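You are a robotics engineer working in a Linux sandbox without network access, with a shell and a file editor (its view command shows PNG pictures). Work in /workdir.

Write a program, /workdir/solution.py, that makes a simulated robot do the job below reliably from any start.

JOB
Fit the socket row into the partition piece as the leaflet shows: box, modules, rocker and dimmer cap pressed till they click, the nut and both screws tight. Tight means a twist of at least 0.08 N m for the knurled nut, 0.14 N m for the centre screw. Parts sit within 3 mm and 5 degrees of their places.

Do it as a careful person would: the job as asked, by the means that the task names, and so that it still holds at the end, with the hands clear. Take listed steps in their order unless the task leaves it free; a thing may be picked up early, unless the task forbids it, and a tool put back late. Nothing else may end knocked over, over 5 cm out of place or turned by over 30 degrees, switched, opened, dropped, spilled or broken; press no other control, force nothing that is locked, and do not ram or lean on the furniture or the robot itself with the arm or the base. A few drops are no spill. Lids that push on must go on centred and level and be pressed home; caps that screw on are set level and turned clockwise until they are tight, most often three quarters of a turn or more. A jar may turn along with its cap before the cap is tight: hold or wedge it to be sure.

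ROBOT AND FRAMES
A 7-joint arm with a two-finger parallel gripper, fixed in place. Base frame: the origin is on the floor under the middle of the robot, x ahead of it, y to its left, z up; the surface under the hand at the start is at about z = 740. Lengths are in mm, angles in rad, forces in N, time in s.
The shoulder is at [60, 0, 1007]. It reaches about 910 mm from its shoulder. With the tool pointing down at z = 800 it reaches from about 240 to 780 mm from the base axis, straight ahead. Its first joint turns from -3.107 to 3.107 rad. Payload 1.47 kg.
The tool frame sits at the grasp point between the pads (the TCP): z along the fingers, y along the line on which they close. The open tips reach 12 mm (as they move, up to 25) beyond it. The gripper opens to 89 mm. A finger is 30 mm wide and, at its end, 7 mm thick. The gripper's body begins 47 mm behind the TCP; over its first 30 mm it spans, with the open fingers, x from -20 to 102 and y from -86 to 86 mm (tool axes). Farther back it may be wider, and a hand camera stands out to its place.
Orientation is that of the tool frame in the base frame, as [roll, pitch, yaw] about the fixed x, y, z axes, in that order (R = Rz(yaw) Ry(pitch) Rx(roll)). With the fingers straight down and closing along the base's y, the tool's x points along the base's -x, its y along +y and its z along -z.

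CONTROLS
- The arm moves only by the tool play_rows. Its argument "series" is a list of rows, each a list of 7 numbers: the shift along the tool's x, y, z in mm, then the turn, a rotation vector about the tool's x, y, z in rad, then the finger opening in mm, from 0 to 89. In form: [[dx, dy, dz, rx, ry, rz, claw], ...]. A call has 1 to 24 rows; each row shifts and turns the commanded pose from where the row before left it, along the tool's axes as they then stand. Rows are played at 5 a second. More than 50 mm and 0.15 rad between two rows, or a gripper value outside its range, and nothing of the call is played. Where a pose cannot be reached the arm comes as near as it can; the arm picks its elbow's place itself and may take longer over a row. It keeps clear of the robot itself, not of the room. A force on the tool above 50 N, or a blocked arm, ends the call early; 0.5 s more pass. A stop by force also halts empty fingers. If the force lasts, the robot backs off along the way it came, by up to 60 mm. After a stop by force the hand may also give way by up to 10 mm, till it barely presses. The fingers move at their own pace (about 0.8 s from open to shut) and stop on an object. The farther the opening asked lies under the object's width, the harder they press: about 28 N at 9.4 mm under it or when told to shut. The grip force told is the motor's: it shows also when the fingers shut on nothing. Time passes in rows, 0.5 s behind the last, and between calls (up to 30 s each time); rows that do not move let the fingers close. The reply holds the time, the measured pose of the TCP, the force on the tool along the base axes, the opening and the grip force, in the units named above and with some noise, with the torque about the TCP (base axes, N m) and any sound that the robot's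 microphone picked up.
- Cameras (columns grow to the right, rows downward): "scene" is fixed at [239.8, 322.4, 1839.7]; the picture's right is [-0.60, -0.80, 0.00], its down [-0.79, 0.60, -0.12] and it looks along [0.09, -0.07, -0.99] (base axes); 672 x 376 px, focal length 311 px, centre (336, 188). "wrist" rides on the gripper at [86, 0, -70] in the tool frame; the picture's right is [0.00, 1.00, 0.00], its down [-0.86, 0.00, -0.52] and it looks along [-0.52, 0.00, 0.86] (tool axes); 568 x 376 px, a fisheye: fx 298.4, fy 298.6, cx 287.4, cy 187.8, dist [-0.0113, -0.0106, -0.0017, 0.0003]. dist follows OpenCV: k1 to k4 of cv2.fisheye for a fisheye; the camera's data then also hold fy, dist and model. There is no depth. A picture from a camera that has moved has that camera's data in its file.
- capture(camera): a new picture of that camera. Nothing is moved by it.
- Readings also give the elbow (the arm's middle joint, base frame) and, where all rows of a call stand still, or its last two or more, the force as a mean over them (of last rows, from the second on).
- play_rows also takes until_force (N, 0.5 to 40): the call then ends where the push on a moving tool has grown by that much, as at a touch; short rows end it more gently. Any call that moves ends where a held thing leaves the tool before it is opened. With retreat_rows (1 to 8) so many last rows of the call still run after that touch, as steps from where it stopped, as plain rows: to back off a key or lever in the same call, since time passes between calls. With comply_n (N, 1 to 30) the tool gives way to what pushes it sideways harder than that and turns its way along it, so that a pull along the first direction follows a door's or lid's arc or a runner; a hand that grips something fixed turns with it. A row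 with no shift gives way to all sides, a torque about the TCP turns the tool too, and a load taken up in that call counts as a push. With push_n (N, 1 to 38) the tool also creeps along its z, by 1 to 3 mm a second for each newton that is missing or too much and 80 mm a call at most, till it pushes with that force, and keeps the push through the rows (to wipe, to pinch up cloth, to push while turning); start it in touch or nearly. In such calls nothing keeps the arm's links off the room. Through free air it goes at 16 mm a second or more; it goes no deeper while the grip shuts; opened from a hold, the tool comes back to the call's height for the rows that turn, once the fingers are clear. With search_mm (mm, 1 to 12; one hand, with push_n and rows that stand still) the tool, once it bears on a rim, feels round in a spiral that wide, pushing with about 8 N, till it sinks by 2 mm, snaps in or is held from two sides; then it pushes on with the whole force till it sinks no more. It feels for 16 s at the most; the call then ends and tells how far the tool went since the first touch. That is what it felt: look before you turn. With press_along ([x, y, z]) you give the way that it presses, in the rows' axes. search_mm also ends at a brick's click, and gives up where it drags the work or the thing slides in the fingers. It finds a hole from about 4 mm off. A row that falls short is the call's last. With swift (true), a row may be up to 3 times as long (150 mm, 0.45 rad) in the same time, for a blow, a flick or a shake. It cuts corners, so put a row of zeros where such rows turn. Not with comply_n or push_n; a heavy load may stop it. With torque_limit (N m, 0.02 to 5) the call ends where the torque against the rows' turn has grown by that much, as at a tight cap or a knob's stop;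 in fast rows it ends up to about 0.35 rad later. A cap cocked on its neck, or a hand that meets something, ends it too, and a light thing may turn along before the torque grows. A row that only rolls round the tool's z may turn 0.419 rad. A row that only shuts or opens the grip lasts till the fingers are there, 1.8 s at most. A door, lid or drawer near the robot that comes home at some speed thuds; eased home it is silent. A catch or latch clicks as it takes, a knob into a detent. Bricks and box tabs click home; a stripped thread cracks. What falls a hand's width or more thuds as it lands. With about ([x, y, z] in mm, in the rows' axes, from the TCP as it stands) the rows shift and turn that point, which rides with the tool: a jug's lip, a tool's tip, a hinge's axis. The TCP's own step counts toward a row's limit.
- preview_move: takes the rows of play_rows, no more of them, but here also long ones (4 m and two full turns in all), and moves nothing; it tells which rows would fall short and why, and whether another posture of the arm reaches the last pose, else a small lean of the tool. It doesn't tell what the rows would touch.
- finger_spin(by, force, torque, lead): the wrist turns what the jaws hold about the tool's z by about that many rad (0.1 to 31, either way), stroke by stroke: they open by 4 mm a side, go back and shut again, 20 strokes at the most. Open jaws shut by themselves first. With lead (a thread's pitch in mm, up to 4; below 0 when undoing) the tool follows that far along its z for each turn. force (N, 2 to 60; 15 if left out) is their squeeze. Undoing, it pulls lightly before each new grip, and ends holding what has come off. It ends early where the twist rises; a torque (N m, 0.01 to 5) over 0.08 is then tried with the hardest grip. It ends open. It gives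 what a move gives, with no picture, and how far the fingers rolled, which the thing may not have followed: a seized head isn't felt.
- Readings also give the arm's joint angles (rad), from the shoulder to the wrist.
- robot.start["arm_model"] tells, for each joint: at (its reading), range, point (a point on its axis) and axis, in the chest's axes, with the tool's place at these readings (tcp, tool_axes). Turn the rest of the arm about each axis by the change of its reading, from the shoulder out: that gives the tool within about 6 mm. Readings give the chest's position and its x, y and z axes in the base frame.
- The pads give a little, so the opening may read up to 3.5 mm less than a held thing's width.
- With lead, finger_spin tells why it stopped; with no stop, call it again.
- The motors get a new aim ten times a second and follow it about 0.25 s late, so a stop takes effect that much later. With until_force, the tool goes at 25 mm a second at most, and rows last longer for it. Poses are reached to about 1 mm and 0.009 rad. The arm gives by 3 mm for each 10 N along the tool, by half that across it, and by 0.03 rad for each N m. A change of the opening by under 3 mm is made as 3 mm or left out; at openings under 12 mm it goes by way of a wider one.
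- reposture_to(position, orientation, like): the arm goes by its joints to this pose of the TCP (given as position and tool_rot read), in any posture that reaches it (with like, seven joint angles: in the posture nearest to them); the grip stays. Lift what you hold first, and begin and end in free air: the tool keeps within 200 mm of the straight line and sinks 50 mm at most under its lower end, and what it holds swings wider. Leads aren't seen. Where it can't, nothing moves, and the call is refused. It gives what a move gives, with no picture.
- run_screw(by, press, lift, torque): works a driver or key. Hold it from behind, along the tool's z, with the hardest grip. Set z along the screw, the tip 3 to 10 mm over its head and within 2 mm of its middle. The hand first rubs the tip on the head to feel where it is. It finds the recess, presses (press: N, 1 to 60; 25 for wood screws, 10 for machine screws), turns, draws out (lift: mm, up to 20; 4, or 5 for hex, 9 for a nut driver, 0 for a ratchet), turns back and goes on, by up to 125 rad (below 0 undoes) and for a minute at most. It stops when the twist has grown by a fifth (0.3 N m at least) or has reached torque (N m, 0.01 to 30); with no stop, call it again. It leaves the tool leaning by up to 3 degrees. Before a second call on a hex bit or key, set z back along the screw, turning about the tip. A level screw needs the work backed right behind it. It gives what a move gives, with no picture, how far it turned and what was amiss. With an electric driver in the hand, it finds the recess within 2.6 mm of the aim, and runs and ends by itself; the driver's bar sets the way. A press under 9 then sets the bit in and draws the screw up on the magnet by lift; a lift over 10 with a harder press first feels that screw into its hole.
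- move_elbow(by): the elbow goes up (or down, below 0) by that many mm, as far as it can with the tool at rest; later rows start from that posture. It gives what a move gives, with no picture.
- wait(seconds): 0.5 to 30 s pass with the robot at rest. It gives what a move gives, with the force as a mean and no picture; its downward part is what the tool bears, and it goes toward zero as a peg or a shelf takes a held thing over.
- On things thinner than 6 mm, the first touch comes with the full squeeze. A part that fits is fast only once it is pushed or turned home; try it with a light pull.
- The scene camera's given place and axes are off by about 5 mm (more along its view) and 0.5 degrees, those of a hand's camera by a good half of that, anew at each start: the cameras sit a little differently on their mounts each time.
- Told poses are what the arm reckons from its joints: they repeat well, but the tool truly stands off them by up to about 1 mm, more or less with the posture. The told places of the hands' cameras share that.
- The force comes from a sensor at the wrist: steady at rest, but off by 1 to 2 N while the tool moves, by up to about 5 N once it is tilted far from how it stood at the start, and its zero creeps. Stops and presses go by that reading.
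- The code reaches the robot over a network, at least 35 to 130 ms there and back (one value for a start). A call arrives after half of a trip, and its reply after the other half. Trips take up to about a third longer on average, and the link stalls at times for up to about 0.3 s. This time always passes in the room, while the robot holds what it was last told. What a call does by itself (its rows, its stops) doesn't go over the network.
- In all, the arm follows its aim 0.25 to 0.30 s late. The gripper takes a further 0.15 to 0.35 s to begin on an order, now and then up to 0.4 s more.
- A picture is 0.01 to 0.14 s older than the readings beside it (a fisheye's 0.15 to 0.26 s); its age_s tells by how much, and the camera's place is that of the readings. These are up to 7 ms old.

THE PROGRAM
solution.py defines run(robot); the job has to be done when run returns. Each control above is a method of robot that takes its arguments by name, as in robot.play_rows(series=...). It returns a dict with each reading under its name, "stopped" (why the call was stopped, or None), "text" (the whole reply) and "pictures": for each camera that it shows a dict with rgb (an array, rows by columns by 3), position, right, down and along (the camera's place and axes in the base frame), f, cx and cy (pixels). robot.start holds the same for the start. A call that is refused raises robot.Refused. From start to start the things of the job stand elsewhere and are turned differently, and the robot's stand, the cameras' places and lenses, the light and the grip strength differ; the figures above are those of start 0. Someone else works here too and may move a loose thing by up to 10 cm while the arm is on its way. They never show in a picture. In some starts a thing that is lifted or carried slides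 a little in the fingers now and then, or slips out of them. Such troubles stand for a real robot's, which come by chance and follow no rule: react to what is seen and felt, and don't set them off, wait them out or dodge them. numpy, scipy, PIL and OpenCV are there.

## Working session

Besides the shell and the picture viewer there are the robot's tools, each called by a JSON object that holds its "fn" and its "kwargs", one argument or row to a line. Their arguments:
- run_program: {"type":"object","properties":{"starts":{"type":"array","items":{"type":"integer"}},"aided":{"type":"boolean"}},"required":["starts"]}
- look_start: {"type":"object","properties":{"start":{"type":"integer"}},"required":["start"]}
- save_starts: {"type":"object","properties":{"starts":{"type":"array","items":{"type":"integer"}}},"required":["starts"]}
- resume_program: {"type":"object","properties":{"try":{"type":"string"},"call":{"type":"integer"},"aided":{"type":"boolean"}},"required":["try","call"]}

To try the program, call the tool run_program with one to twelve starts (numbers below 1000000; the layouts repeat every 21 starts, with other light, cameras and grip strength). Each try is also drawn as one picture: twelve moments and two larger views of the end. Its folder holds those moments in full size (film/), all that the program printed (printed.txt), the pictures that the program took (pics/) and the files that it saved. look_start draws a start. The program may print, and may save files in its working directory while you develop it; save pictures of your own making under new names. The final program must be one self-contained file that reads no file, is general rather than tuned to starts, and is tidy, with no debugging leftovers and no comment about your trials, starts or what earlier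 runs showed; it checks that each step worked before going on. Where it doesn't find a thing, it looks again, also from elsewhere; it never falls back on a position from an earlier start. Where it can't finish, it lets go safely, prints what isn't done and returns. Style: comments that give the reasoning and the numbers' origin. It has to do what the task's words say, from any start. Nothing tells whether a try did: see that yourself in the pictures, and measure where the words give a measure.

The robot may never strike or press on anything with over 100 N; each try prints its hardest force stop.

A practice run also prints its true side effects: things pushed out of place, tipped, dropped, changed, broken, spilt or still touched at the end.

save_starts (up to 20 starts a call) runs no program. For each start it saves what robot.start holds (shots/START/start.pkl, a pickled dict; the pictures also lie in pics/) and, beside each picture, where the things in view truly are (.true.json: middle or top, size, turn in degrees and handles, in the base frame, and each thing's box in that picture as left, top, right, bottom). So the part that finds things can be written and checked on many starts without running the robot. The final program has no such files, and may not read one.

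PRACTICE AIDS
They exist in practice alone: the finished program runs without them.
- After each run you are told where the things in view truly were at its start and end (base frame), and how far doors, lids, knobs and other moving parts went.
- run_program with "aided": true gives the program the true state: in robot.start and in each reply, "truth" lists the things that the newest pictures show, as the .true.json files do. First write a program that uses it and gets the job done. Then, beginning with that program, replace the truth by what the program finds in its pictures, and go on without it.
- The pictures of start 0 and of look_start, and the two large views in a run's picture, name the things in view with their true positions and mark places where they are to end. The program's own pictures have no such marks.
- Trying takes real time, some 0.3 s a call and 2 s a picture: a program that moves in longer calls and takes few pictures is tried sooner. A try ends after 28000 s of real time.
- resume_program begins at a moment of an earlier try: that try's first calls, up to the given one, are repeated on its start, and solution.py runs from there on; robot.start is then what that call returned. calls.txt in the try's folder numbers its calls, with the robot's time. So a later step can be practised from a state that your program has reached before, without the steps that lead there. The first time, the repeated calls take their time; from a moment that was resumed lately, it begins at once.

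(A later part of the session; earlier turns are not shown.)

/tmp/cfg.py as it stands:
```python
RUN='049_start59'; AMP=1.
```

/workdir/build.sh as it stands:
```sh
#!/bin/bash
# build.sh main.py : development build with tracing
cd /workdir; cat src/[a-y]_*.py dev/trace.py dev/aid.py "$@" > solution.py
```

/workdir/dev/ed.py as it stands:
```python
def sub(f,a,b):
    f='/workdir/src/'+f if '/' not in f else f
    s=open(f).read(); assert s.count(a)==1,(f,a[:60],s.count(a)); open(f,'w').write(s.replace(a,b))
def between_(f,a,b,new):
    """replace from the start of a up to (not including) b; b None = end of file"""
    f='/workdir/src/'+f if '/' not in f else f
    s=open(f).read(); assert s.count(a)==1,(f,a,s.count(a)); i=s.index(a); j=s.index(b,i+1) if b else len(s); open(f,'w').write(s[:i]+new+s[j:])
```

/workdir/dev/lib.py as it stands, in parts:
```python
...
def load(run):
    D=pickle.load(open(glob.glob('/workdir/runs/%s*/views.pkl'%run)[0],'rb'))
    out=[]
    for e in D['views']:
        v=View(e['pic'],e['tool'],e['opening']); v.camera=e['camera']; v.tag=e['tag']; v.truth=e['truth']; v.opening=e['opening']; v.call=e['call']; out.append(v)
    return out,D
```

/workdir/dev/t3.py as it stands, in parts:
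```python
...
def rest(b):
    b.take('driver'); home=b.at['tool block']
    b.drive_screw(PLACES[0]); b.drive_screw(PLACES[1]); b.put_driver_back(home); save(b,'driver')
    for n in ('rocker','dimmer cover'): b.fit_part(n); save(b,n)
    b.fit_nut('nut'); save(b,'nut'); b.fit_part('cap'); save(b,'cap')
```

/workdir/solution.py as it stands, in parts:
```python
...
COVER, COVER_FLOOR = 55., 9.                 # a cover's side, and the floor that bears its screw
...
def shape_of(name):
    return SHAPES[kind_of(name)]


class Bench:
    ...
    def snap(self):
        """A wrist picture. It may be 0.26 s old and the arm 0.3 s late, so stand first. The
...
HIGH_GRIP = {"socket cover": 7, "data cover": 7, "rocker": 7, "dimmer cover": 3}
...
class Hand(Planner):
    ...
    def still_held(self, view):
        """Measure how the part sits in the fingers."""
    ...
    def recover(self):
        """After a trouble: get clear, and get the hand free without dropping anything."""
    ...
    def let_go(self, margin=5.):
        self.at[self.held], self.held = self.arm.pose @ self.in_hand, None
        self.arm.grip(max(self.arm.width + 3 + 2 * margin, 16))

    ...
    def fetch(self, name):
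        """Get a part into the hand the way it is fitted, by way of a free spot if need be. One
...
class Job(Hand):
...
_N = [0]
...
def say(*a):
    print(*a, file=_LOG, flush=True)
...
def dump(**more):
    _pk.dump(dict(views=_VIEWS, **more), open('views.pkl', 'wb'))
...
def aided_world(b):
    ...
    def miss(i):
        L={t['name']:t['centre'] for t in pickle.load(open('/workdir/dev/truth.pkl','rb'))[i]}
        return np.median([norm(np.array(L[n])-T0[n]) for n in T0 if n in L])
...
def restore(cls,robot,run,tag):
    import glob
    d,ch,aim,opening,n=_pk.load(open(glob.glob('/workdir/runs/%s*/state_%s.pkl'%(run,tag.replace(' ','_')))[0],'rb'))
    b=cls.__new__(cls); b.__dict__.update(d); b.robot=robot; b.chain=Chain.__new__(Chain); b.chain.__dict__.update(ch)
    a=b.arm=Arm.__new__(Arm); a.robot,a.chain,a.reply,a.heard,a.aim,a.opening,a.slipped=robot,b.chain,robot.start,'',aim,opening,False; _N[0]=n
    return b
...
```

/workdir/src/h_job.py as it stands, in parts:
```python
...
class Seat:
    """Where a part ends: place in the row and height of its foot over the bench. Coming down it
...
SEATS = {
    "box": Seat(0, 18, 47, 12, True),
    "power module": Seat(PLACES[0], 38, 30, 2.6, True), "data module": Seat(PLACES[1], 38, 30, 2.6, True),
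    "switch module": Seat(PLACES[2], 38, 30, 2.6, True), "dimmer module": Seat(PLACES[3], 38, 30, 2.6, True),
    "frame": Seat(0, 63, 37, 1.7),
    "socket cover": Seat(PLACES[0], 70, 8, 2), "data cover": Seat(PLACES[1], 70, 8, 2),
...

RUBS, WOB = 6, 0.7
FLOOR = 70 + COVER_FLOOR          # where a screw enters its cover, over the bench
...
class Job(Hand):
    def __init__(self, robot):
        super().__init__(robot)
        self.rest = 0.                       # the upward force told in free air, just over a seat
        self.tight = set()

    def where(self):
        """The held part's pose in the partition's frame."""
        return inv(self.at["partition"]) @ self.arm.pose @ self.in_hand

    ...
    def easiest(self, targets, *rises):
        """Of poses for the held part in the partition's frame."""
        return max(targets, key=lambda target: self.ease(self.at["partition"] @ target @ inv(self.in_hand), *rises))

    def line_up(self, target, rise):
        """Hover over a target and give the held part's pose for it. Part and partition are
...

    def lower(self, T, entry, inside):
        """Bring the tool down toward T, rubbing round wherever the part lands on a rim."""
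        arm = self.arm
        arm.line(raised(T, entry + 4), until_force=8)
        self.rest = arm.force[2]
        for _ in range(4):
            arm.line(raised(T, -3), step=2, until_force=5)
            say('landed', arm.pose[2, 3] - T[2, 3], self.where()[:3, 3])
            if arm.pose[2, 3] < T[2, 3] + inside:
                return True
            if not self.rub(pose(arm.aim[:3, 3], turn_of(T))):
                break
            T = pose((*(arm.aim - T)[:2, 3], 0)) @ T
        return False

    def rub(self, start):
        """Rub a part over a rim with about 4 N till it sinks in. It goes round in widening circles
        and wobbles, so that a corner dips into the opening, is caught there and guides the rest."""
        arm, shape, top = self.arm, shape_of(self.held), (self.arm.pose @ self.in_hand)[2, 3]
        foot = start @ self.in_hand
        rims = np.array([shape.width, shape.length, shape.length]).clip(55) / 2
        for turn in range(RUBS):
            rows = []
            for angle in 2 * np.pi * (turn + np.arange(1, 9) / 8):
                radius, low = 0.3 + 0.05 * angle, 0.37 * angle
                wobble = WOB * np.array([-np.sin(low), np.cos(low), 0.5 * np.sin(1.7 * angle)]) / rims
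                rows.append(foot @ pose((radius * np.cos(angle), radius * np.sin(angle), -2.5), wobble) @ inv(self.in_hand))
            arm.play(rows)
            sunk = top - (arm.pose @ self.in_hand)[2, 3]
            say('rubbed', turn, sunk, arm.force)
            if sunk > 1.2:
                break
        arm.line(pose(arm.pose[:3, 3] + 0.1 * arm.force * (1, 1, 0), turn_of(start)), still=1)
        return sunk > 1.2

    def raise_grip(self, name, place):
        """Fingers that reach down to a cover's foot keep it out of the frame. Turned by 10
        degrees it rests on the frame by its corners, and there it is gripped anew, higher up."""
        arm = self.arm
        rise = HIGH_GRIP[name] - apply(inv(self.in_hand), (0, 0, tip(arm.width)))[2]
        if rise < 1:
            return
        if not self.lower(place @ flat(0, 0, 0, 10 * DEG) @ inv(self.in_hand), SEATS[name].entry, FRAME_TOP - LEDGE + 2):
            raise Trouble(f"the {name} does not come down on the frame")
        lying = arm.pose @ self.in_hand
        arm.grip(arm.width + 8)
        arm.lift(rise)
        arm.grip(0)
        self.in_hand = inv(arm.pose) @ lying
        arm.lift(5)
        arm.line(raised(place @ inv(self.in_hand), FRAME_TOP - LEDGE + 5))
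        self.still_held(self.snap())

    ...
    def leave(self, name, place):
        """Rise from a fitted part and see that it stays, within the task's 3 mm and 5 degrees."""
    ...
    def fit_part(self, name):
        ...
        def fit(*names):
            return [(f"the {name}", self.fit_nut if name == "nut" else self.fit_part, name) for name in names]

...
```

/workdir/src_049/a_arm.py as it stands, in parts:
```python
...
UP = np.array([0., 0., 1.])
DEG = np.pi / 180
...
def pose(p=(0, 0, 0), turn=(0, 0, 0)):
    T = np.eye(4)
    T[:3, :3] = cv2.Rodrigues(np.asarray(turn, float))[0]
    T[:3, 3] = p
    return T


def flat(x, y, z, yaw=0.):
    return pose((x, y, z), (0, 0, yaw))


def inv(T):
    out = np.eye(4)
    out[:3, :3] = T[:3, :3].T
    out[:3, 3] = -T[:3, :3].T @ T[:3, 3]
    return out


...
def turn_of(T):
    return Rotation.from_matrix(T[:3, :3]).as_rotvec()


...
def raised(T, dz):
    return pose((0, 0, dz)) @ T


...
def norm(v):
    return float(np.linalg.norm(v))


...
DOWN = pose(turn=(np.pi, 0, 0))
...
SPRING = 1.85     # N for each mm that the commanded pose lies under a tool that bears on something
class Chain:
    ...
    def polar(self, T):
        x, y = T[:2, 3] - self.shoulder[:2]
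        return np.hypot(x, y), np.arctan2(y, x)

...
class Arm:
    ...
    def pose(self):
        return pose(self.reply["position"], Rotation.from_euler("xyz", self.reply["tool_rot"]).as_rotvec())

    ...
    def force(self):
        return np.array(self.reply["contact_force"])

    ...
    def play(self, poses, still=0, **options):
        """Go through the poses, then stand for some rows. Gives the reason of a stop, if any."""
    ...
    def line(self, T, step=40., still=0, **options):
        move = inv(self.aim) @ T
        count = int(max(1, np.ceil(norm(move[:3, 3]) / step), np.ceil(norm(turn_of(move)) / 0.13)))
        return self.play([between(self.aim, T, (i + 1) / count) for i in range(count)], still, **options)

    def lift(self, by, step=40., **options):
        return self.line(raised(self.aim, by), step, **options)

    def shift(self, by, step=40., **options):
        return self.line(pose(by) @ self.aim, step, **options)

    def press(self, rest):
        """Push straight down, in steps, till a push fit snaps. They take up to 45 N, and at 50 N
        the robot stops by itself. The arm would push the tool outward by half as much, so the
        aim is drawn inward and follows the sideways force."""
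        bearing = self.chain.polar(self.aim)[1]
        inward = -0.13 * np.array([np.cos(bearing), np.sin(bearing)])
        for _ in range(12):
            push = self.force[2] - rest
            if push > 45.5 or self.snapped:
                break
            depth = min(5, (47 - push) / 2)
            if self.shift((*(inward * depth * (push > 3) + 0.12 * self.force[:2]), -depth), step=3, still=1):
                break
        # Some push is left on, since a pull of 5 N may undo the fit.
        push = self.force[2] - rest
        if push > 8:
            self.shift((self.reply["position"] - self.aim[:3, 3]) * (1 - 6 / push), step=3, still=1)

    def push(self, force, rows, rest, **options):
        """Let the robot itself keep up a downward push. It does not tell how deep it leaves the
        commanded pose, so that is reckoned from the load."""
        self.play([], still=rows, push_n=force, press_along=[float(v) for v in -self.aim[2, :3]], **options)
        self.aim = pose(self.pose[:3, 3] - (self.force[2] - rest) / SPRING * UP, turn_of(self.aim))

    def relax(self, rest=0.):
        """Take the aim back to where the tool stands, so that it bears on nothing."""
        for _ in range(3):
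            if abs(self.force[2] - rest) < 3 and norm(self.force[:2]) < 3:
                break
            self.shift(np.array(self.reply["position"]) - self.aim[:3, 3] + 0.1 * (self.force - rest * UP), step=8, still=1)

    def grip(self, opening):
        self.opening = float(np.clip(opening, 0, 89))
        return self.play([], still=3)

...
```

```bash
cd /workdir && grep -h -B2 -A3 "^landed [1-9][0-9]\." runs/049_start*/trace.txt runs/045_start*/trace.txt | grep -A3 -B2 "landed [2-9][0-9]\." | cut -c1-230 | head -60
```

```text
  #80 rows2 {'until_force': 8} t 132.7 [533.8, 307.4, 853.1] F [-0.1, 0.1, -1.4] w 2.0 25.0 j3 0.05 
  #81 rows24 {'until_force': 5} t 134.9 [534.1, 307.2, 842.7] F [-0.1, 0.0, -1.5] w 2.0 24.7 j3 0.05 stopped in row 8: FORCE
landed 40.15277807653683 [ 0.2  -0.26 58.16]
  #82 rows22 {'until_force': 5} t 139.0 [534.5, 307.2, 812.6] F [-0.3, -0.5, -1.7] w 2.0 24.2 j3 0.05 stopped in row 17: FORCE
landed 10.05277807653681 [ 0.49  0.02 28.06]
  #83 rows1  t 139.9 [534.6, 307.2, 812.7] F [-0.4, -0.1, -1.5] w 2.0 24.8 j3 0.05 
--
  #80 rows2 {'until_force': 8} t 128.6 [427.8, 343.7, 853.2] F [0.2, -0.2, -1.6] w 2.1 24.7 j3 0.01 
  #81 rows24 {'until_force': 5} t 130.8 [427.4, 343.6, 841.9] F [-0.1, -0.1, -1.3] w 2.1 25.2 j3 0.02 stopped in row 8: FORCE
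landed 40.001960864178386 [-0.4  -0.41 57.98]
  #82 rows22 {'until_force': 5} t 133.5 [427.9, 343.3, 825.1] F [-0.6, -0.3, -1.9] w 2.1 25.0 j3 0.02 stopped in row 11: FORCE
landed 23.20196086417843 [ 0.17 -0.18 41.18]
  #83 rows14 {'until_force': 5} t 135.3 [427.7, 343.5, 816.9] F [-0.3, -0.6, -1.5] w 2.1 24.9 j3 0.02 stopped in row 6: FORCE
landed 15.001960864178386 [-0.12 -0.18 32.98]
  #84 rows10 {'until_force': 5} t 136.8 [427.7, 343.4, 812.5] F [-2.4, -1.6, -0.8] w 2.1 24.6 j3 0.02 stopped in row 4: FORCE
--
  #80 rows2 {'until_force': 8} t 129.7 [499.3, 342.4, 853.1] F [-0.3, -0.3, -0.9] w 2.1 24.7 j3 0.05 
  #81 rows24 {'until_force': 5} t 131.9 [498.9, 342.1, 842.3] F [-0.5, -0.6, -1.0] w 2.1 24.9 j3 0.05 stopped in row 8: FORCE
landed 40.15929910291277 [ 0.17  0.19 58.14]
  #82 rows22 {'until_force': 5} t 133.5 [499.1, 342.2, 837.2] F [-0.9, -0.9, -0.7] w 2.1 24.7 j3 0.05 stopped in row 5: FORCE
landed 35.05929910291286 [ 0.24  0.36 53.04]
  #83 rows20 {'until_force': 5} t 135.8 [499.3, 342.3, 825.3] F [-0.9, -0.8, -1.0] w 2.1 24.4 j3 0.05 stopped in row 9: FORCE
landed 23.15929910291277 [ 0.31  0.57 41.14]
  #84 rows14 {'until_force': 5} t 139.1 [498.7, 342.4, 803.6] F [-2.0, -2.7, 0.3] w 2.1 24.6 j3 0.05 stopped in row 14: FORCE
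landed 1.459299102912837 [-0.18  0.04 19.44]
  #85 rows1  t 139.9 [498.7, 342.4, 803.5] F [-2.1, -2.4, 1.2] w 2.1 24.5 j3 0.05 
--
  #80 rows2 {'until_force': 8} t 129.6 [498.3, 343.1, 852.5] F [0.4, -0.3, -1.3] w 1.9 23.9 j3 0.04 
  #81 rows24 {'until_force': 5} t 131.5 [498.5, 343.7, 843.5] F [0.3, -0.3, -1.2] w 1.9 24.5 j3 0.04 stopped in row 7: FORCE
landed 41.51574734417375 [-0.22  0.6  59.49]
  #82 rows23 {'until_force': 5} t 132.8 [498.2, 343.2, 842.4] F [0.1, -0.7, -0.9] w 1.9 24.4 j3 0.04 stopped in row 4: FORCE
landed 40.415747344173724 [-0.08  0.03 58.39]
  #83 rows2 {'push_n': 10, 'press_along': [-0.005177483452973075, 0.0013250072508731942, 0.9999857189084649], 'search_mm': 4} t 154.0 [497.9, 343.4, 802.5] F [-1.1, -10.2, 7.2] w 1.9 24.2 j3 0.05  | the tool went since the first t
searched 0.5157473441737466 [ 0.11  0.19 18.5 ]
  #84 rows2  t 154.9 [497.7, 343.1, 803.9] F [4.9, -5.0, -1.8] w 1.9 24.3 j3 0.05 
--
  #100 rows2 {'until_force': 8} t 163.2 [495.2, -10.1, 853.3] F [-0.5, -0.4, -0.6] w 2.0 24.3 j3 0.09 
  #101 rows24 {'until_force': 5} t 165.3 [495.3, -9.6, 843.0] F [-1.2, 0.1, -0.3] w 2.0 24.8 j3 0.09 stopped in row 8: FORCE
landed 40.50948118827273 [-0.3   0.39 58.48]
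  #102 rows22 {'until_force': 5} t 166.5 [495.2, -9.4, 842.5] F [-0.6, -0.5, -1.3] w 2.0 24.6 j3 0.09 stopped in row 3: FORCE
landed 40.00948118827273 [-0.5   0.34 57.98]
  #103 rows2 {'push_n': 10, 'press_along': [-0.00028121758000824906, 0.000962361673174306, 0.999999497388215], 'search_mm': 4} t 185.9 [494.6, -9.6, 803.0] F [2.7, -1.9, 2.2] w 2.4 24.3 j3 0.08  | the tool went since the first tou
searched 0.5094811882727299 [ 0.06 -0.39 18.49]
  #104 rows2  t 186.9 [494.6, -9.7, 803.1] F [4.1, -0.7, 0.1] w 2.4 24.6 j3 0.08 
--
  #132 rows2 {'until_force': 8} t 223.1 [496.2, -9.7, 852.8] F [0.3, 0.2, -1.2] w 1.9 24.4 j3 -0.03 
  #133 rows24 {'until_force': 5} t 225.1 [495.3, -9.5, 842.5] F [-0.3, 0.1, -0.7] w 1.9 24.7 j3 -0.03 stopped in row 7: FORCE
landed 40.431296176139085 [-0.54  0.42 58.42]
  #134 rows22 {'until_force': 5} t 227.2 [495.2, -10.0, 831.8] F [-0.7, 0.1, -1.5] w 1.9 24.7 j3 -0.03 stopped in row 8: FORCE
landed 29.73129617613904 [ 0.04  0.1  47.72]
  #135 rows17 {'until_force': 5} t 229.4 [495.2, -9.9, 820.8] F [-0.8, 0.0, -1.3] w 1.9 24.3 j3 -0.03 stopped in row 8: FORCE
landed 18.73129617613904 [-0.06  0.18 36.72]
  #136 rows11 {'until_force': 5} t 231.2 [495.0, -9.7, 813.1] F [-0.8, 0.1, -1.0] w 1.9 24.5 j3 -0.03 stopped in row 6: FORCE
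--
  #100 rows2 {'until_force': 8} t 168.9 [392.4, 379.3, 853.8] F [-0.2, -0.1, -1.3] w 2.1 24.5 j3 0.03 
  #101 rows24 {'until_force': 5} t 171.1 [392.2, 378.8, 843.0] F [-0.1, -0.4, -1.1] w 2.1 24.4 j3 0.04 stopped in row 8: FORCE
landed 40.240755183155215 [ 0.06  0.19 58.25]
  #102 rows22 {'until_force': 5} t 176.1 [392.4, 378.5, 804.3] F [-0.9, -1.6, 1.0] w 2.1 24.9 j3 0.04 stopped in row 22: FORCE
landed 1.54075518315517 [ 0.42  0.21 19.55]
  #103 rows1  t 177.0 [392.4, 378.4, 804.3] F [-0.3, -1.0, 0.5] w 2.1 24.2 j3 0.04 
```

```bash
cd /workdir && cat > /tmp/e.py <<'EOF'
import sys; sys.path.insert(0,'/workdir/dev')
from ed import *
between_('h_job.py','    def lower(self','    def raise_grip','''    def lower(self, T, entry, inside):
        """Bring the tool down toward T. Where the part lands on a rim, one corner after the other is led in."""
        arm = self.arm
        arm.line(raised(T, entry + 4), until_force=8)
        self.rest = arm.force
        for corner in ((1, 1), (-1, -1), (1, -1), (-1, 1), (1, 1), None):
            arm.line(raised(T, -3), step=2, until_force=5)
            say('landed', arm.pose[2, 3] - T[2, 3], self.where()[:3, 3])
            if arm.pose[2, 3] < T[2, 3] + inside:
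                return True
            if corner and self.lead_in(raised(T, arm.pose[2, 3] - T[2, 3]), *corner):
                T = pose((*(arm.aim - T)[:2, 3], 0)) @ T
        return False

    def lead_in(self, landed, x, y):
        """The arm is placed no better than the half mm of play that the parts have. So a part is
        tipped till one corner hangs 2 mm low, and slid along its diagonal with about 5 N on it: that
        corner is caught by the opening and guides the rest. Gives whether the part has sunk in."""
        arm, shape, foot = self.arm, shape_of(self.held), landed @ self.in_hand
        tipped = 2 * DIP * np.array([-y / max(shape.width, COVER), x / max(shape.length, COVER), 0])
        start = foot @ pose((-BACK * x, -BACK * y, 0), tipped) @ inv(self.in_hand)
        arm.play([raised(arm.aim, 3), raised(start, 3), raised(start, -LOAD)], still=1)
        # What goes over something is caught on the way back.
        for way in (1, 1, 1, 1, 1, -1, -1, -1, -1):
            arm.shift(foot[:3, :3] @ (0.9 * way * x, 0.9 * way * y, 0) + 0.07 * (arm.force - self.rest) * (1, 1, 0), still=1)
            sunk = (foot - arm.pose @ self.in_hand)[2, 3] > 1.2
            say('led', x, y, (inv(foot) @ arm.pose @ self.in_hand)[:3, 3], arm.force - self.rest)
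            if sunk:
                now = (arm.pose @ self.in_hand - foot)[:3, 3] + 0.1 * (arm.force - self.rest) * (1, 1, 0)
                arm.line(pose(now) @ landed, still=1)
                return True
        arm.play([raised(arm.aim, 5), raised(landed, 3)])
        return False

''')
sub('h_job.py','RUBS, WOB = 6, 0.7','DIP, BACK, LOAD = 1., 1.8, 2.5')
s=open('/workdir/src/h_job.py').read()
s=s.replace('self.rest = arm.force[2]','self.rest = arm.force').replace('self.rest = 0.                       # the upward force told in free air, just over a seat','self.rest = np.zeros(3)              # the force told in free air, just over a seat')
s=s.replace('''rest = arm.force[2]
''','''rest = arm.force
''')
s=s.replace('"box": Seat(0, 18, 47, 12, True)','"box": Seat(0, 18, 47, 43, True)')
open('/workdir/src/h_job.py','w').write(s)
between_('a_arm.py','    def press(self','    def grip(self','''    def press(self, rest):
        """Push straight down, in steps, till a push fit snaps. They take up to 45 N, and at 50 N
        the robot stops by itself. The arm would push the tool outward by half as much, so the
        aim is drawn inward and follows the sideways force. rest is the force told in free air."""
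        bearing = self.chain.polar(self.aim)[1]
        inward = -0.13 * np.array([np.cos(bearing), np.sin(bearing)])
        for _ in range(20):
            *aside, push = self.force - rest
            if push > 45.5 or self.snapped:
                break
            depth = min(5, (47 - push) / 2)
            if self.shift((*(inward * depth * (push > 3) + 0.12 * np.array(aside)), -depth), step=3, still=1):
                break
        # Some push is left on, since a pull of 5 N may undo the fit.
        push = (self.force - rest)[2]
        if push > 8:
            self.shift((self.reply["position"] - self.aim[:3, 3]) * (1 - 6 / push), step=3, still=1)

    def push(self, force, rows, rest):
        """Let the robot itself keep up a downward push. It does not tell how deep it leaves the
        commanded pose, so that is reckoned from the load."""
        self.play([], still=rows, push_n=force, press_along=[float(v) for v in -self.aim[2, :3]])
        self.aim = pose(self.pose[:3, 3] - (self.force - rest)[2] / SPRING * UP, turn_of(self.aim))

    def relax(self, rest):
        """Take the aim back to where the tool stands, so that it bears on nothing."""
        for _ in range(3):
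            if np.abs(self.force - rest).max() < 3:
                break
            self.shift(self.reply["position"] - self.aim[:3, 3] + 0.1 * (self.force - rest), step=8, still=1)

''')
EOF
python3 /tmp/e.py; grep -n "rest" src/h_job.py
cat > dev/t12.py <<'EOF'
# rub test: repeated insertions with deliberate offsets
def trials(b,name,n,rng):
    arm,seat=b.arm,SEATS[name]; b.fetch(name)
    target=b.easiest([seat.pose@flat(0,0,0,t*DEG) for t in (0,180)],-3,seat.entry+45)
    place=b.line_up(target,seat.entry+45); out=[]
    if name in HIGH_GRIP: b.raise_grip(name,place)
    H=48 if name=='box' else 9
    for k in range(n):
        d=rng.uniform(-1,1,3)*(AMP,AMP,0.6 if name in HIGH_GRIP else 0.2)
        T=place@flat(d[0],d[1],0,d[2]*DEG)@inv(b.in_hand)
        arm.line(raised(T,H),step=3); c0=_N[0]
        ok=b.lower(T,H-4,seat.inside); w=b.where(); z=w[2,3]-seat.pose[2,3]
        out.append('(%+.1f,%+.1f,%+.1f)%s%d z%.1f F%.0f'%(*d,'' if ok else 'FAIL',_N[0]-c0-2,z,norm(arm.force[:2])))
        arm.lift(H-z,step=2); b.still_held(b.snap())
    print(name,' '.join(out),'in hand',b.in_hand[:3,3],turn_of(b.in_hand@DOWN)/DEG)
    T=place@inv(b.in_hand); arm.line(raised(T,H),step=3); assert b.lower(T,H-4,seat.inside)
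    if seat.clicks: arm.press(b.rest)
    b.let_go(3); b.leave(name,place)
def run(robot):
  try:
    b=restore(Job,robot,RUN,TAG); rng=np.random.default_rng(1); b.outline=None
    for name,n in NAMES_:
        try: trials(b,name,n,rng) if n else b.fit_part(name)
        except Trouble as e: print(name,e); b.recover()
  finally: dump()
EOF
echo "RUN='049_start59'; TAG='the frame'; AMP=1.; NAMES_=[(n,8) for n in ('socket cover','data cover','rocker','dimmer cover')]" >/tmp/cfg.py; ./build.sh /tmp/cfg.py dev/t12.py; python3 -c "import ast;ast.parse(open('solution.py').read())"
```

```text
31:        self.rest = np.zeros(3)              # the force told in free air, just over a seat
65:        self.rest = arm.force
78:        corner is caught by the opening and guides the rest. Gives whether the part has sunk in."""
85:            arm.shift(foot[:3, :3] @ (0.9 * way * x, 0.9 * way * y, 0) + 0.07 * (arm.force - self.rest) * (1, 1, 0), still=1)
87:            say('led', x, y, (inv(foot) @ arm.pose @ self.in_hand)[:3, 3], arm.force - self.rest)
89:                now = (arm.pose @ self.in_hand - foot)[:3, 3] + 0.1 * (arm.force - self.rest) * (1, 1, 0)
97:        degrees it rests on the frame by its corners, and there it is gripped anew, higher up."""
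118:        self.rest = arm.force
175:        self.rest = arm.force
179:            arm.press(self.rest)
207:                arm.press(self.rest)
291:            rest = arm.force
299:                    arm.push(13, 8, rest)
304:                arm.relax(rest)
```

{"fn": "resume_program", "kwargs": {
  "try": "049_start59",
  "call": 282,
  "aided": true
}}

```text
start 59: the program ran to its end; ended at 1302 s after 739 calls; force stops 0; side effects: none; picture: runs/051_start59/film.png
truly, at the start (base frame, mm): four-way frame middle [236.0, 515.0, 746.0], turned 44.0 degrees; socket cover middle [52.0, 493.0, 747.0], turned 130.0 degrees; data cover middle [279.0, 695.0, 747.0], turned -60.0 degrees; dimmer cover middle [135.0, 544.0, 744.0], turned -23.0 degrees; cavity box middle [277.0, 243.0, 765.0], turned -43.0 degrees; power module middle [554.0, 113.0, 759.0], turned -36.0 degrees; data module middle [559.0, -42.0, 759.0], turned 7.0 degrees; switch module middle [649.0, 61.0, 759.0], turned -123.0 degrees; dimmer module middle [822.0, 276.0, 770.0], turned -64.0 degrees; switch rocker middle [393.0, 719.0, 747.0], turned -74.0 degrees; knurled nut middle [729.0, 114.0, 744.0], turned -137.0 degrees; dimmer cap middle [629.0, 259.0, 751.0], turned -120.0 degrees; socket row leaflet middle [654.0, 530.0, 873.0], turned -40.0 degrees; electric cross screwdriver middle [188.0, 724.0, 899.0], turned 45.0 degrees
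truly, at the end (base frame, mm): four-way frame middle [428.0, 343.0, 809.0], turned -45.0 degrees; socket cover middle [353.0, 418.0, 817.0], turned 135.0 degrees; data cover middle [403.0, 368.0, 817.0], turned 135.0 degrees; dimmer cover middle [503.0, 267.0, 814.0], turned -45.0 degrees; dimmer module middle [503.0, 268.0, 808.0], turned 134.0 degrees; switch rocker middle [453.0, 318.0, 817.0], turned 135.0 degrees; knurled nut middle [729.0, 114.0, 744.0], turned -137.0 degrees; dimmer cap middle [629.0, 259.0, 751.0], turned -120.0 degrees; centre screw middle [494.0, 457.0, 744.0], turned 92.0 degrees; centre screw middle [441.0, 119.0, 744.0], turned 8.0 degrees; socket row leaflet middle [654.0, 530.0, 873.0], turned -40.0 degrees
truly, parts that move: way bar (green end pushed in: it drives in; red: o slides from -5 (shut) to 5 (open) mm: 5 at the start, 5 to 5 on the way, 5 at the end; electric cross screwdriver shaft turns from 0 (shut) to 360 (open) degrees: -0 at the start, -0 to -0 on the way, -0 at the end
socket cover (+0.0,+0.9,-0.4)6 z0.1 F1 (+0.9,-0.4,-0.1)7 z0.3 F0 (+0.7,-0.2,+0.1)0 z-0.2 F0 (-0.9,+0.5,+0.0)10 z0.1 F1 (-0.3,+0.6,-0.2)6 z-0.2 F0 (-0.1,-0.7,-0.1)9 z0.3 F1 (-0.6,-0.5,+0.3)7 z0.3 F3 (-0.4,-0.0,+0.6)9 z0.3 F0 in hand [-0.63  0.21 30.1 ] [0.01 0.   0.29]
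data cover (+0.9,+0.4,+0.0)30 z0.0 F1 (-0.4,-0.7,+0.6)19 z0.1 F0 (+0.0,-0.8,+0.1)7 z0.2 F1 (+0.6,+0.2,+0.5)4 z0.2 F0 (-0.9,+0.1,-0.0)21 z0.0 F1 (-0.9,+0.3,+0.4)17 z-0.0 F1 (+0.2,-0.5,+0.4)7 z0.3 F0 (+0.0,+0.0,+0.3)12 z0.2 F0 in hand [ 0.03  0.28 29.82] [ 0.83  1.26 90.25]
rocker (-0.7,+0.6,+0.2)21 z1.9 F0 (+0.6,-0.6,+0.4)22 z1.8 F1 (-0.6,-0.8,+0.4)9 z2.3 F1 (+0.7,+0.8,-0.0)8 z2.2 F0 (-0.5,-1.0,+0.2)7 z2.5 F0 (+0.4,+0.7,-0.3)0 z2.1 F1 (-0.6,+0.3,+0.4)22 z2.4 F0 (+0.9,-0.7,-0.0)9 z2.3 F1 in hand [ 0.89 -0.03 28.85] [-1.16 -1.05 90.62]
dimmer cover (+0.8,-0.2,+0.1)0 z1.3 F0 (-1.0,+0.3,+0.5)20 z1.4 F1 (+0.7,+0.8,+0.2)4 z1.2 F0 (-0.5,+0.5,-0.3)6 z1.2 F1 (+0.7,-0.9,+0.4)29 z1.6 F0 (-0.7,-0.2,-0.2)7 z1.6 F0 (+0.4,-0.6,-0.1)0 z1.4 F0 (-1.0,-0.5,-0.1)22 z1.9 F0 in hand [-0.55  0.27 25.73] [ 0.07 -0.59 89.77]
```

```bash
cd /workdir; grep -n "landed\|^led" runs/051*/trace.txt | cut -c1-110 | head -230
```

```text
34:landed 5.908898437121707 [-106.4     0.24   75.82]
55:landed 5.19270755631328 [-107.02   -1.5    75.1 ]
58:led 1 1 [-1.41 -1.88 -0.12] [ 0.5 -0.7  4.8]
60:led 1 1 [-0.85 -0.89 -0.32] [1.  0.6 3.5]
62:led 1 1 [ 0.86 -0.33 -1.92] [2.1 1.5 1. ]
65:landed 0.1927075563132803 [-107.05    0.39   70.1 ]
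74:landed 5.056652050376101 [-108.35    0.25   74.97]
77:led 1 1 [-2.03 -1.54  0.17] [ 0.6 -0.2  4.1]
79:led 1 1 [-1.26 -0.61  0.07] [0.9 0.2 3.7]
81:led 1 1 [0.07 0.3  0.09] [1.2 0.2 3.9]
83:led 1 1 [-0.04  1.14 -1.61] [2.5 0.4 1.1]
86:landed 0.35665205037605574 [-107.18   -0.2    70.27]
95:landed -0.0942750061691413 [-107.37    0.32   69.81]
104:landed 4.838707428261046 [-105.44   -0.46   74.75]
107:led 1 1 [-0.83 -1.63  0.08] [ 0.2 -0.2  5.4]
109:led 1 1 [-0.76 -1.19  0.08] [ 0.3 -1.4  6.5]
111:led 1 1 [-0.2   0.2  -0.02] [1.6 0.3 4.4]
113:led 1 1 [ 0.51  0.55 -0.01] [3.6 0.8 2.6]
115:led 1 1 [ 1.14  0.52 -0.02] [4.2 2.  2. ]
117:led 1 1 [ 1.21  0.48 -0.12] [2.3 1.4 1. ]
119:led 1 1 [ 0.8   0.33 -2.43] [1.3 2.  0.8]
122:landed 0.23870742826102287 [-107.06   -0.29   70.15]
131:landed 5.032453417295528 [-105.91   -1.08   74.94]
134:led 1 1 [-1.04 -1.78 -0.13] [1.  0.4 3.4]
136:led 1 1 [-0.47 -1.35  0.17] [1.1 0.5 3.4]
138:led 1 1 [ 1.45  0.15 -1.92] [2.1 1.1 0.6]
141:landed -0.06754658270438085 [-107.19   -0.39   69.84]
150:landed 4.742644742720472 [-107.52    1.52   74.65]
153:led 1 1 [-1.38 -1.2   0.28] [ 0.2 -1.4  4.6]
155:led 1 1 [-1.1  -0.78  0.28] [ 0.6 -0.5  4. ]
157:led 1 1 [-0.19  0.64  0.28] [ 0.6 -0.1  3.9]
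159:led 1 1 [ 0.81  1.58 -0.92] [1.6 1.6 0.9]
161:led 1 1 [ 0.95  1.52 -1.02] [2.9 2.  0.8]
163:led 1 1 [ 1.02  1.57 -1.32] [1.9 1.5 1.2]
166:landed 0.34264474272049483 [-107.29   -0.5    70.25]
175:landed 4.425813602473227 [-105.8     0.19   74.34]
178:led 1 1 [-0.87 -1.66  0.57] [0.9 1.  3.2]
180:led 1 1 [-0.87 -1.09  0.77] [0.9 0.9 3.5]
182:led 1 1 [ 0.17 -0.32  0.67] [ 0.7 -1.5  5.4]
184:led 1 1 [ 1.51  1.31 -1.82] [1.7 1.3 0.7]
187:landed 0.42581360247322664 [-107.3    -0.19   70.35]
196:landed 4.9434469434653465 [-106.47    0.23   74.86]
199:led 1 1 [-1.02 -1.16  0.09] [-0.5 -1.4  5.6]
201:led 1 1 [-0.91 -1.08  0.09] [1.3 0.5 4. ]
203:led 1 1 [ 0.11  0.17 -0.01] [1.3 0.6 3.8]
205:led 1 1 [ 0.43  0.82 -0.2 ] [2.7 0.5 2.5]
207:led 1 1 [ 1.39  0.58 -0.51] [3.7 2.5 0.9]
209:led 1 1 [ 1.32  0.46 -1.91] [2.1 0.9 1.2]
212:landed 0.34344694346543747 [-106.96   -0.15   70.26]
221:landed -0.11763635618081025 [-107.01   -0.12   69.8 ]
291:landed 5.246310302673578 [-35.42   0.18  75.22]
304:landed 4.852298723605259 [-34.59   0.39  74.83]
307:led 1 1 [-0.59 -0.51  1.33] [-0.8 -1.3  6.9]
309:led 1 1 [-0.44  0.27  1.73] [-1.1 -0.3  6.5]
311:led 1 1 [-0.22  0.7   1.73] [-2.6 -1.1  7.3]
313:led 1 1 [0.21 0.71 1.63] [-4.5 -2.3  8.1]
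315:led 1 1 [0.36 0.68 1.64] [-6.3 -2.1  8.6]
317:led 1 1 [0.43 0.73 1.53] [-2.6 -1.2  7.1]
319:led 1 1 [0.49 0.62 1.43] [-0.8 -0.3  6.3]
321:led 1 1 [0.56 0.64 1.43] [0.8 0.6 5.6]
323:led 1 1 [0.4  0.46 1.32] [2.1 0.1 5.3]
326:landed 4.652298723605327 [-34.36   0.45  74.63]
329:led -1 -1 [1.1  1.51 0.33] [0.4 0.5 3.9]
331:led -1 -1 [0.87 0.55 0.34] [ 0.5 -1.7  6.1]
333:led -1 -1 [ 0.18 -0.4   0.14] [ 1.7 -0.5  4.4]
335:led -1 -1 [-0.06 -1.03  0.15] [2.3 0.5 4.2]
337:led -1 -1 [-0.42 -1.02  0.15] [3.5 0.1 3.9]
339:led -1 -1 [-0.48 -1.03 -0.06] [ 0.3 -0.2  5. ]
341:led -1 -1 [-0.47 -1.02 -0.06] [-1.6  0.2  5.5]
343:led -1 -1 [-0.12 -0.39 -0.16] [-1.6  0.3  5.7]
345:led -1 -1 [ 0.53  0.32 -0.16] [-1.7  0.1  4.4]
348:landed 4.752298723605236 [-34.31  -0.31  74.73]
351:led 1 -1 [-1.37  2.3   0.23] [-0.8 -0.3  5.2]
353:led 1 -1 [-1.08  1.87 -0.07] [-0.4  1.1  4.6]
355:led 1 -1 [-0.18 -1.17 -1.97] [0.1 2.6 0.5]
358:landed 0.052298723605304076 [-35.1   -0.64  70.03]
367:landed 4.545342376886424 [-35.02  -1.32  74.52]
370:led 1 1 [-1.71 -0.19  0.25] [-1.1 -1.3  5.6]
372:led 1 1 [-1.71 -0.05  0.35] [-1.5 -1.6  5.5]
374:led 1 1 [-1.37  0.54  0.55] [-2.6 -0.7  5.4]
376:led 1 1 [-1.04  1.08  0.56] [-4.3 -1.5  6.5]
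378:led 1 1 [-0.82  1.05  0.56] [-5.7 -1.   6.8]
380:led 1 1 [-0.63  1.07  0.45] [-2.2 -0.1  5.5]
382:led 1 1 [-0.5   0.98  0.44] [-0.1  0.9  4.6]
384:led 1 1 [-0.62  0.7   0.24] [0.9 0.4 4.5]
386:led 1 1 [-1.06 -0.57  0.44] [ 1.3 -0.7  4.6]
389:landed 4.945342376886401 [-36.    -0.68  74.92]
392:led -1 -1 [ 1.65  1.33 -0.67] [ 0.5 -0.2  3.8]
394:led -1 -1 [ 0.59  0.66 -0.86] [ 1.4 -0.2  3.3]
396:led -1 -1 [ 0.59  0.57 -0.76] [1.9 0.6 3.1]
398:led -1 -1 [ 0.11  0.09 -1.26] [3.4 2.1 1.4]
401:landed 0.1453423768863331 [-36.01  -0.57  70.12]
410:landed 4.592930902800276 [-35.17  -0.72  74.57]
413:led 1 1 [-0.89 -0.66 -0.54] [-0.6 -0.2  3.7]
415:led 1 1 [-0.82 -0.59 -0.54] [-1.8 -0.3  4.1]
417:led 1 1 [-0.04  0.12 -0.74] [-2.  -0.4  4.4]
419:led 1 1 [ 0.27  1.06 -2.64] [-1.8  1.5  0.5]
422:landed 0.192930902800299 [-35.14   0.04  70.17]
431:landed 4.0383707071504205 [-35.39  -0.4   74.01]
434:led 1 1 [-1.08 -0.92 -1.44] [ 0.5 -0.2  2.8]
437:landed 0.23837070715035225 [-35.56  -0.46  70.22]
446:landed 5.147406889972785 [-35.68  -0.34  75.12]
449:led 1 1 [-1.49 -0.8   0.15] [-2.  -0.6  4.7]
451:led 1 1 [-1.15 -0.23 -0.16] [-1.7  0.   3.1]
453:led 1 1 [-0.3   0.62 -0.16] [-1.8  0.   3.4]
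455:led 1 1 [-0.29  0.74 -0.05] [-4.  -1.4  4.7]
457:led 1 1 [-0.03  0.68 -0.15] [-5.6 -1.   5.1]
459:led 1 1 [ 0.07  0.7  -0.15] [-2.4 -0.5  3.7]
461:led 1 1 [ 0.12  0.68 -0.16] [-0.4  0.9  2.8]
463:led 1 1 [-0.03  0.33 -0.16] [0.6 0.2 2.9]
465:led 1 1 [-1.02 -1.37 -0.16] [1.1 0.  3.1]
468:landed 4.94740688997274 [-36.49  -0.18  74.92]
471:led -1 -1 [0.78 2.51 0.13] [ 0.5 -0.7  4.8]
473:led -1 -1 [0.5  1.55 0.04] [ 1.1 -0.5  4.4]
475:led -1 -1 [-0.    0.49  0.14] [ 1.  -0.9  4.8]
477:led -1 -1 [-0.07  0.14  0.14] [ 2.1 -0.2  4.1]
479:led -1 -1 [-0.05 -0.87 -1.06] [4.6 0.1 2. ]
481:led -1 -1 [-0.02 -0.65 -2.06] [ 3.3 -0.6  2. ]
484:landed 0.047406889972762656 [-36.03  -0.68  70.02]
493:landed 5.213422536634198 [-37.18   0.41  75.19]
496:led 1 1 [-1.1  -0.41 -0.36] [-0.7 -0.2  3.2]
498:led 1 1 [-0.67  0.58 -0.26] [-1.6 -0.7  3.4]
500:led 1 1 [-0.59  0.58 -0.25] [-3.1 -0.5  3.9]
502:led 1 1 [-0.4   0.53 -0.25] [-4.9 -1.6  5.1]
504:led 1 1 [-0.29  0.58 -0.14] [-4.7 -1.3  5.1]
506:led 1 1 [-0.16  0.53 -0.25] [-3.1 -0.5  4. ]
508:led 1 1 [-0.07  0.51 -0.15] [0.3 0.3 2.7]
510:led 1 1 [-0.16 -0.54 -0.05] [0.8 0.4 3. ]
512:led 1 1 [-0.64 -1.1  -0.06] [1.1 0.  2.9]
515:landed 4.813422536634221 [-36.12   0.07  74.79]
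518:led -1 -1 [ 1.22  1.71 -0.07] [ 0.9 -0.2  4. ]
520:led -1 -1 [ 0.4  -0.82 -2.68] [ 0.7  0.4 -0.7]
523:landed 0.01342253663426618 [-35.92  -0.79  69.99]
532:landed 4.864728936959864 [-34.33  -0.5   74.84]
535:led 1 1 [-2.54 -0.95 -0.05] [-1.2 -1.3  5. ]
537:led 1 1 [-1.95  0.28  0.05] [-1.5 -1.1  5.2]
539:led 1 1 [-0.86  1.06  0.05] [-1.2 -0.1  3.7]
541:led 1 1 [ 0.29  0.59 -2.44] [-1.8  1.4  0.3]
544:landed 0.36472893695986386 [-35.76   0.13  70.34]
553:landed 4.354814552222592 [-35.01  -1.05  74.33]
556:led 1 1 [-1.79 -0.09  0.85] [-1.4 -1.3  5.1]
558:led 1 1 [-1.65 -0.09  0.65] [-1.9 -1.4  5.2]
560:led 1 1 [-0.99  0.47  0.75] [-2.3 -0.3  5.5]
562:led 1 1 [-0.75  0.48  0.75] [-3.8 -0.8  6.4]
564:led 1 1 [-0.67  0.56  0.76] [-5.4 -1.7  7.2]
566:led 1 1 [-0.6   0.55  0.76] [-4.  -0.9  6.2]
568:led 1 1 [-0.51  0.5   0.75] [-0.6 -0.6  4.9]
570:led 1 1 [-0.53  0.49  0.74] [0.9 0.4 3.9]
572:led 1 1 [-1.18 -0.07  0.64] [ 1.5 -0.7  4. ]
575:landed 0.25481455222256955 [-35.39  -0.23  70.23]
584:landed 0.0063854556207161295 [-35.56  -0.12  69.98]
656:landed 5.125461517846475 [35.13  0.43 75.11]
677:landed 5.540790738782448 [34.81  0.   75.53]
680:led 1 1 [-1.34 -1.31 -0.41] [-0.9 -0.3  4. ]
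682:led 1 1 [-0.56  0.17 -0.81] [-0.5  0.5  3.1]
684:led 1 1 [ 0.16  0.8  -0.61] [-1.5  0.   3.9]
686:led 1 1 [ 0.23  0.81 -0.61] [-3.3 -0.9  4.9]
688:led 1 1 [ 0.42  1.   -0.6 ] [-4.9 -1.7  5.6]
690:led 1 1 [ 0.48  0.94 -0.71] [-1.4  0.   3.8]
692:led 1 1 [ 0.5   0.83 -0.71] [0.4 1.1 3.1]
694:led 1 1 [ 0.28  0.3  -0.71] [1.2 0.5 3. ]
696:led 1 1 [-0.65 -0.59 -0.71] [1.6 0.8 3. ]
699:landed 5.2407907387824935 [34.42  0.01 75.22]
702:led -1 -1 [2.18 2.04 0.3 ] [1.1 0.9 4.1]
704:led -1 -1 [1.79 1.82 0.  ] [2.2 0.3 4.1]
706:led -1 -1 [ 0.8   1.34 -0.2 ] [ 1.7 -0.3  3.9]
708:led -1 -1 [ 0.28  0.3  -0.2 ] [ 2.  -0.4  3. ]
710:led -1 -1 [ 0.16 -0.78 -0.9 ] [ 3.3 -0.4  1.9]
712:led -1 -1 [ 0.87  0.07 -2.3 ] [3.7 0.3 0.3]
715:landed 1.940790738782539 [35.35  0.8  71.93]
732:landed 5.440316829607696 [36.45 -0.32 75.43]
735:led 1 1 [-1.65 -1.08 -0.21] [-1.  -0.1  3.7]
737:led 1 1 [-0.8  -0.2  -0.31] [-1.3  0.2  3.8]
739:led 1 1 [-0.3   0.43 -0.51] [-1.3  0.1  4.1]
741:led 1 1 [-0.02  0.66 -0.51] [-2.2  0.1  4.4]
743:led 1 1 [ 0.43  1.23 -0.51] [-3.7  0.7  4.8]
745:led 1 1 [ 0.34  1.2  -0.51] [-1.6  0.5  4.4]
747:led 1 1 [ 0.27  1.08 -0.41] [0.1 0.9 3.6]
749:led 1 1 [-0.32  0.31 -0.42] [ 1.1 -0.1  3.2]
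751:led 1 1 [-0.54 -0.89 -0.42] [1.2 0.1 3.3]
754:landed 5.440316829607696 [35.62 -1.09 75.43]
757:led -1 -1 [ 1.1   1.31 -0.5 ] [0.9 0.2 3.2]
759:led -1 -1 [ 1.02  1.02 -0.4 ] [1.7 0.6 3.3]
761:led -1 -1 [ 0.96  0.89 -0.29] [3.9 1.8 1.8]
763:led -1 -1 [ 0.32  0.68 -0.69] [3.9 1.  1.9]
765:led -1 -1 [-0.55  0.84 -0.38] [5.8 3.4 0.3]
767:led -1 -1 [-0.97  0.85 -0.9 ] [2.7 1.9 1.4]
769:led -1 -1 [-0.26  0.99 -2.3 ] [3.2 2.  0.3]
772:landed 1.8403168296076728 [35.26  0.08 71.83]
789:landed 5.4741872404180185 [35.01 -0.46 75.46]
792:led 1 1 [-1.21 -0.71 -0.22] [-0.9 -0.3  5.1]
794:led 1 1 [-0.92 -0.43 -0.22] [-1.2  0.   4.7]
796:led 1 1 [-0.34  0.7  -0.12] [-1.2  0.5  3.9]
798:led 1 1 [ 0.72  1.86 -0.31] [-1.6  0.2  4. ]
800:led 1 1 [ 0.94  2.35 -0.51] [-2.1 -0.1  4.4]
802:led 1 1 [ 0.88  1.31 -2.51] [0.5 1.9 0. ]
805:landed 2.2741872404180867 [35.23  0.33 72.26]
822:landed 5.725965925816922 [36.19 -0.71 75.71]
825:led 1 1 [-1.78 -0.4  -0.42] [-1.2  0.1  3.6]
827:led 1 1 [-1.21  0.59 -0.52] [-1.8  0.3  3.5]
829:led 1 1 [-0.92  0.89 -0.42] [-3.2 -0.4  4.2]
831:led 1 1 [-0.92  1.03 -0.32] [-3.9 -0.7  4.5]
833:led 1 1 [-0.5   0.78 -2.93] [-4.  -0.3  1.9]
836:landed 2.225965925816922 [35.36  1.34 72.21]
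853:landed 5.872132337240373 [34.65 -1.5  75.85]
856:led 1 1 [-1.64 -0.49 -0.42] [-0.2  1.8  3.4]
858:led 1 1 [-0.57  0.57 -0.12] [-0.8  0.8  3.4]
860:led 1 1 [ 0.41  1.29 -0.53] [-1.2  0.9  3.3]
862:led 1 1 [ 0.61  1.9  -2.82] [-1.3  1.8 -0.1]
865:landed 2.472132337240396 [35.52  0.81 72.46]
882:landed 2.1411465177237687 [35.15  0.49 72.13]
899:landed 5.907501191128176 [34.84 -0.33 75.89]
902:led 1 1 [-1.35 -0.28 -0.92] [0.7 2.  2.9]
904:led 1 1 [-0.69  0.42 -0.92] [-1.5  0.3  4.1]
906:led 1 1 [-0.19  1.19 -1.02] [-2.4  0.2  4.3]
908:led 1 1 [-0.18  1.24 -0.92] [-3.5 -0.3  4.8]
910:led 1 1 [ 0.04  1.39 -0.92] [-4.9 -1.2  5.6]
912:led 1 1 [ 0.11  1.41 -1.02] [-1.9  0.4  4. ]
914:led 1 1 [ 0.05  1.32 -1.02] [0.  0.1 3.5]
916:led 1 1 [-0.18  0.93 -1.02] [1.2 0.7 3. ]
918:led 1 1 [-1.11 -0.26 -0.72] [2.3 1.1 2.7]
921:landed 5.907501191128176 [34.27 -0.15 75.89]
924:led -1 -1 [ 2.26  2.02 -0.29] [0.1 0.9 3.2]
926:led -1 -1 [ 1.31  1.23 -0.59] [1.7 0.3 3.2]
928:led -1 -1 [ 0.74  0.81 -0.19] [1.8 0.3 3.3]
930:led -1 -1 [-0.12  0.2  -1.18] [3.5 1.4 1.4]
932:led -1 -1 [-0.23  0.12 -1.17] [5.3 1.8 0.4]
934:led -1 -1 [-0.21  0.13 -1.18] [3.6 2.4 0.6]
936:led -1 -1 [ 0.84  0.62 -2.09] [ 2.6  1.1 -0.1]
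939:landed 2.4075011911281763 [35.65  0.63 72.39]
```

```bash
cd /workdir
echo "RUN='049_start60'; TAG='clearing the opening'; AMP=1.3; NAMES_=[('box',6),('power module',0),('data module',0),('switch module',0),('dimmer module',0),('frame',8)]" >/tmp/cfg.py; ./build.sh /tmp/cfg.py dev/t12.py; python3 -c "import ast;ast.parse(open('solution.py').read())"
```

```text
(no output)
```

{"fn": "resume_program", "kwargs": {
  "try": "049_start60",
  "call": 102,
  "aided": true
}}

```text
start 60: the program ran to its end; ended at 593 s after 304 calls; force stops 0; side effects: none; picture: runs/052_start60/film.png
truly, at the start (base frame, mm): four-way frame middle [527.0, -194.0, 746.0], turned -46.0 degrees; socket cover middle [493.0, -23.0, 747.0], turned 159.0 degrees; data cover middle [658.0, -175.0, 747.0], turned -150.0 degrees; dimmer cover middle [590.0, -117.0, 744.0], turned 21.0 degrees; cavity box middle [235.0, -263.0, 765.0], turned -132.0 degrees; power module middle [101.0, -585.0, 759.0], turned 94.0 degrees; data module middle [307.0, -743.0, 759.0], turned 125.0 degrees; switch module middle [1.0, -513.0, 759.0], turned -72.0 degrees; dimmer module middle [113.0, -450.0, 770.0], turned -141.0 degrees; switch rocker middle [785.0, -262.0, 747.0], turned 136.0 degrees; knurled nut middle [51.0, -643.0, 744.0], turned -37.0 degrees; dimmer cap middle [341.0, -569.0, 751.0], turned -29.0 degrees; centre screw middle [341.0, -355.0, 744.0], turned -137.0 degrees; centre screw middle [272.0, -590.0, 744.0], turned -10.0 degrees; socket row leaflet middle [622.0, -532.0, 873.0], turned -129.0 degrees; electric cross screwdriver middle [724.0, -117.0, 899.0], turned -45.0 degrees
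truly, at the end (base frame, mm): four-way frame middle [343.0, -357.0, 809.0], turned -135.0 degrees; socket cover middle [493.0, -23.0, 747.0], turned 159.0 degrees; data cover middle [658.0, -175.0, 747.0], turned -150.0 degrees; dimmer cover middle [590.0, -117.0, 744.0], turned 21.0 degrees; power module middle [418.0, -282.0, 797.0], turned 45.0 degrees; data module middle [368.0, -332.0, 797.0], turned 46.0 degrees; switch module middle [318.0, -382.0, 797.0], turned -135.0 degrees; dimmer module middle [268.0, -432.0, 809.0], turned -135.0 degrees; switch rocker middle [785.0, -262.0, 747.0], turned 136.0 degrees; knurled nut middle [51.0, -643.0, 744.0], turned -37.0 degrees; dimmer cap middle [341.0, -569.0, 751.0], turned -29.0 degrees; centre screw middle [547.0, -56.0, 743.0], turned 177.0 degrees; centre screw middle [272.0, -590.0, 744.0], turned -10.0 degrees; socket row leaflet middle [622.0, -532.0, 873.0], turned -129.0 degrees
box (+0.0,+1.2,-0.1)0 z42.3 F2 (+1.2,-0.5,-0.0)0 z40.5 F1 (+0.9,-0.2,+0.0)0 z41.2 F1 (-1.2,+0.7,+0.0)0 z41.6 F1 (-0.4,+0.7,-0.1)0 z39.9 F1 (-0.1,-1.0,-0.0)1 z1.3 F0 in hand [ 0.06  0.01 44.86] [ 0.04  0.12 90.28]
dimmer module the dimmer module does not click
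frame (-0.8,-0.6,+0.1)0 z-0.5 F1 (-0.6,-0.0,+0.2)0 z-0.6 F1 (+1.2,+0.6,+0.0)0 z-0.3 F0 (-0.6,-0.9,+0.2)0 z-0.5 F0 (+0.0,-1.0,+0.0)5 z-0.5 F3 (+0.7,+0.3,+0.2)0 z-0.6 F1 (-1.2,+0.1,-0.0)0 z-0.5 F1 (-1.1,+0.4,+0.1)7 z-0.6 F3 in hand [ 0.17  0.08 16.34] [-0.04 -0.53  0.15]
```

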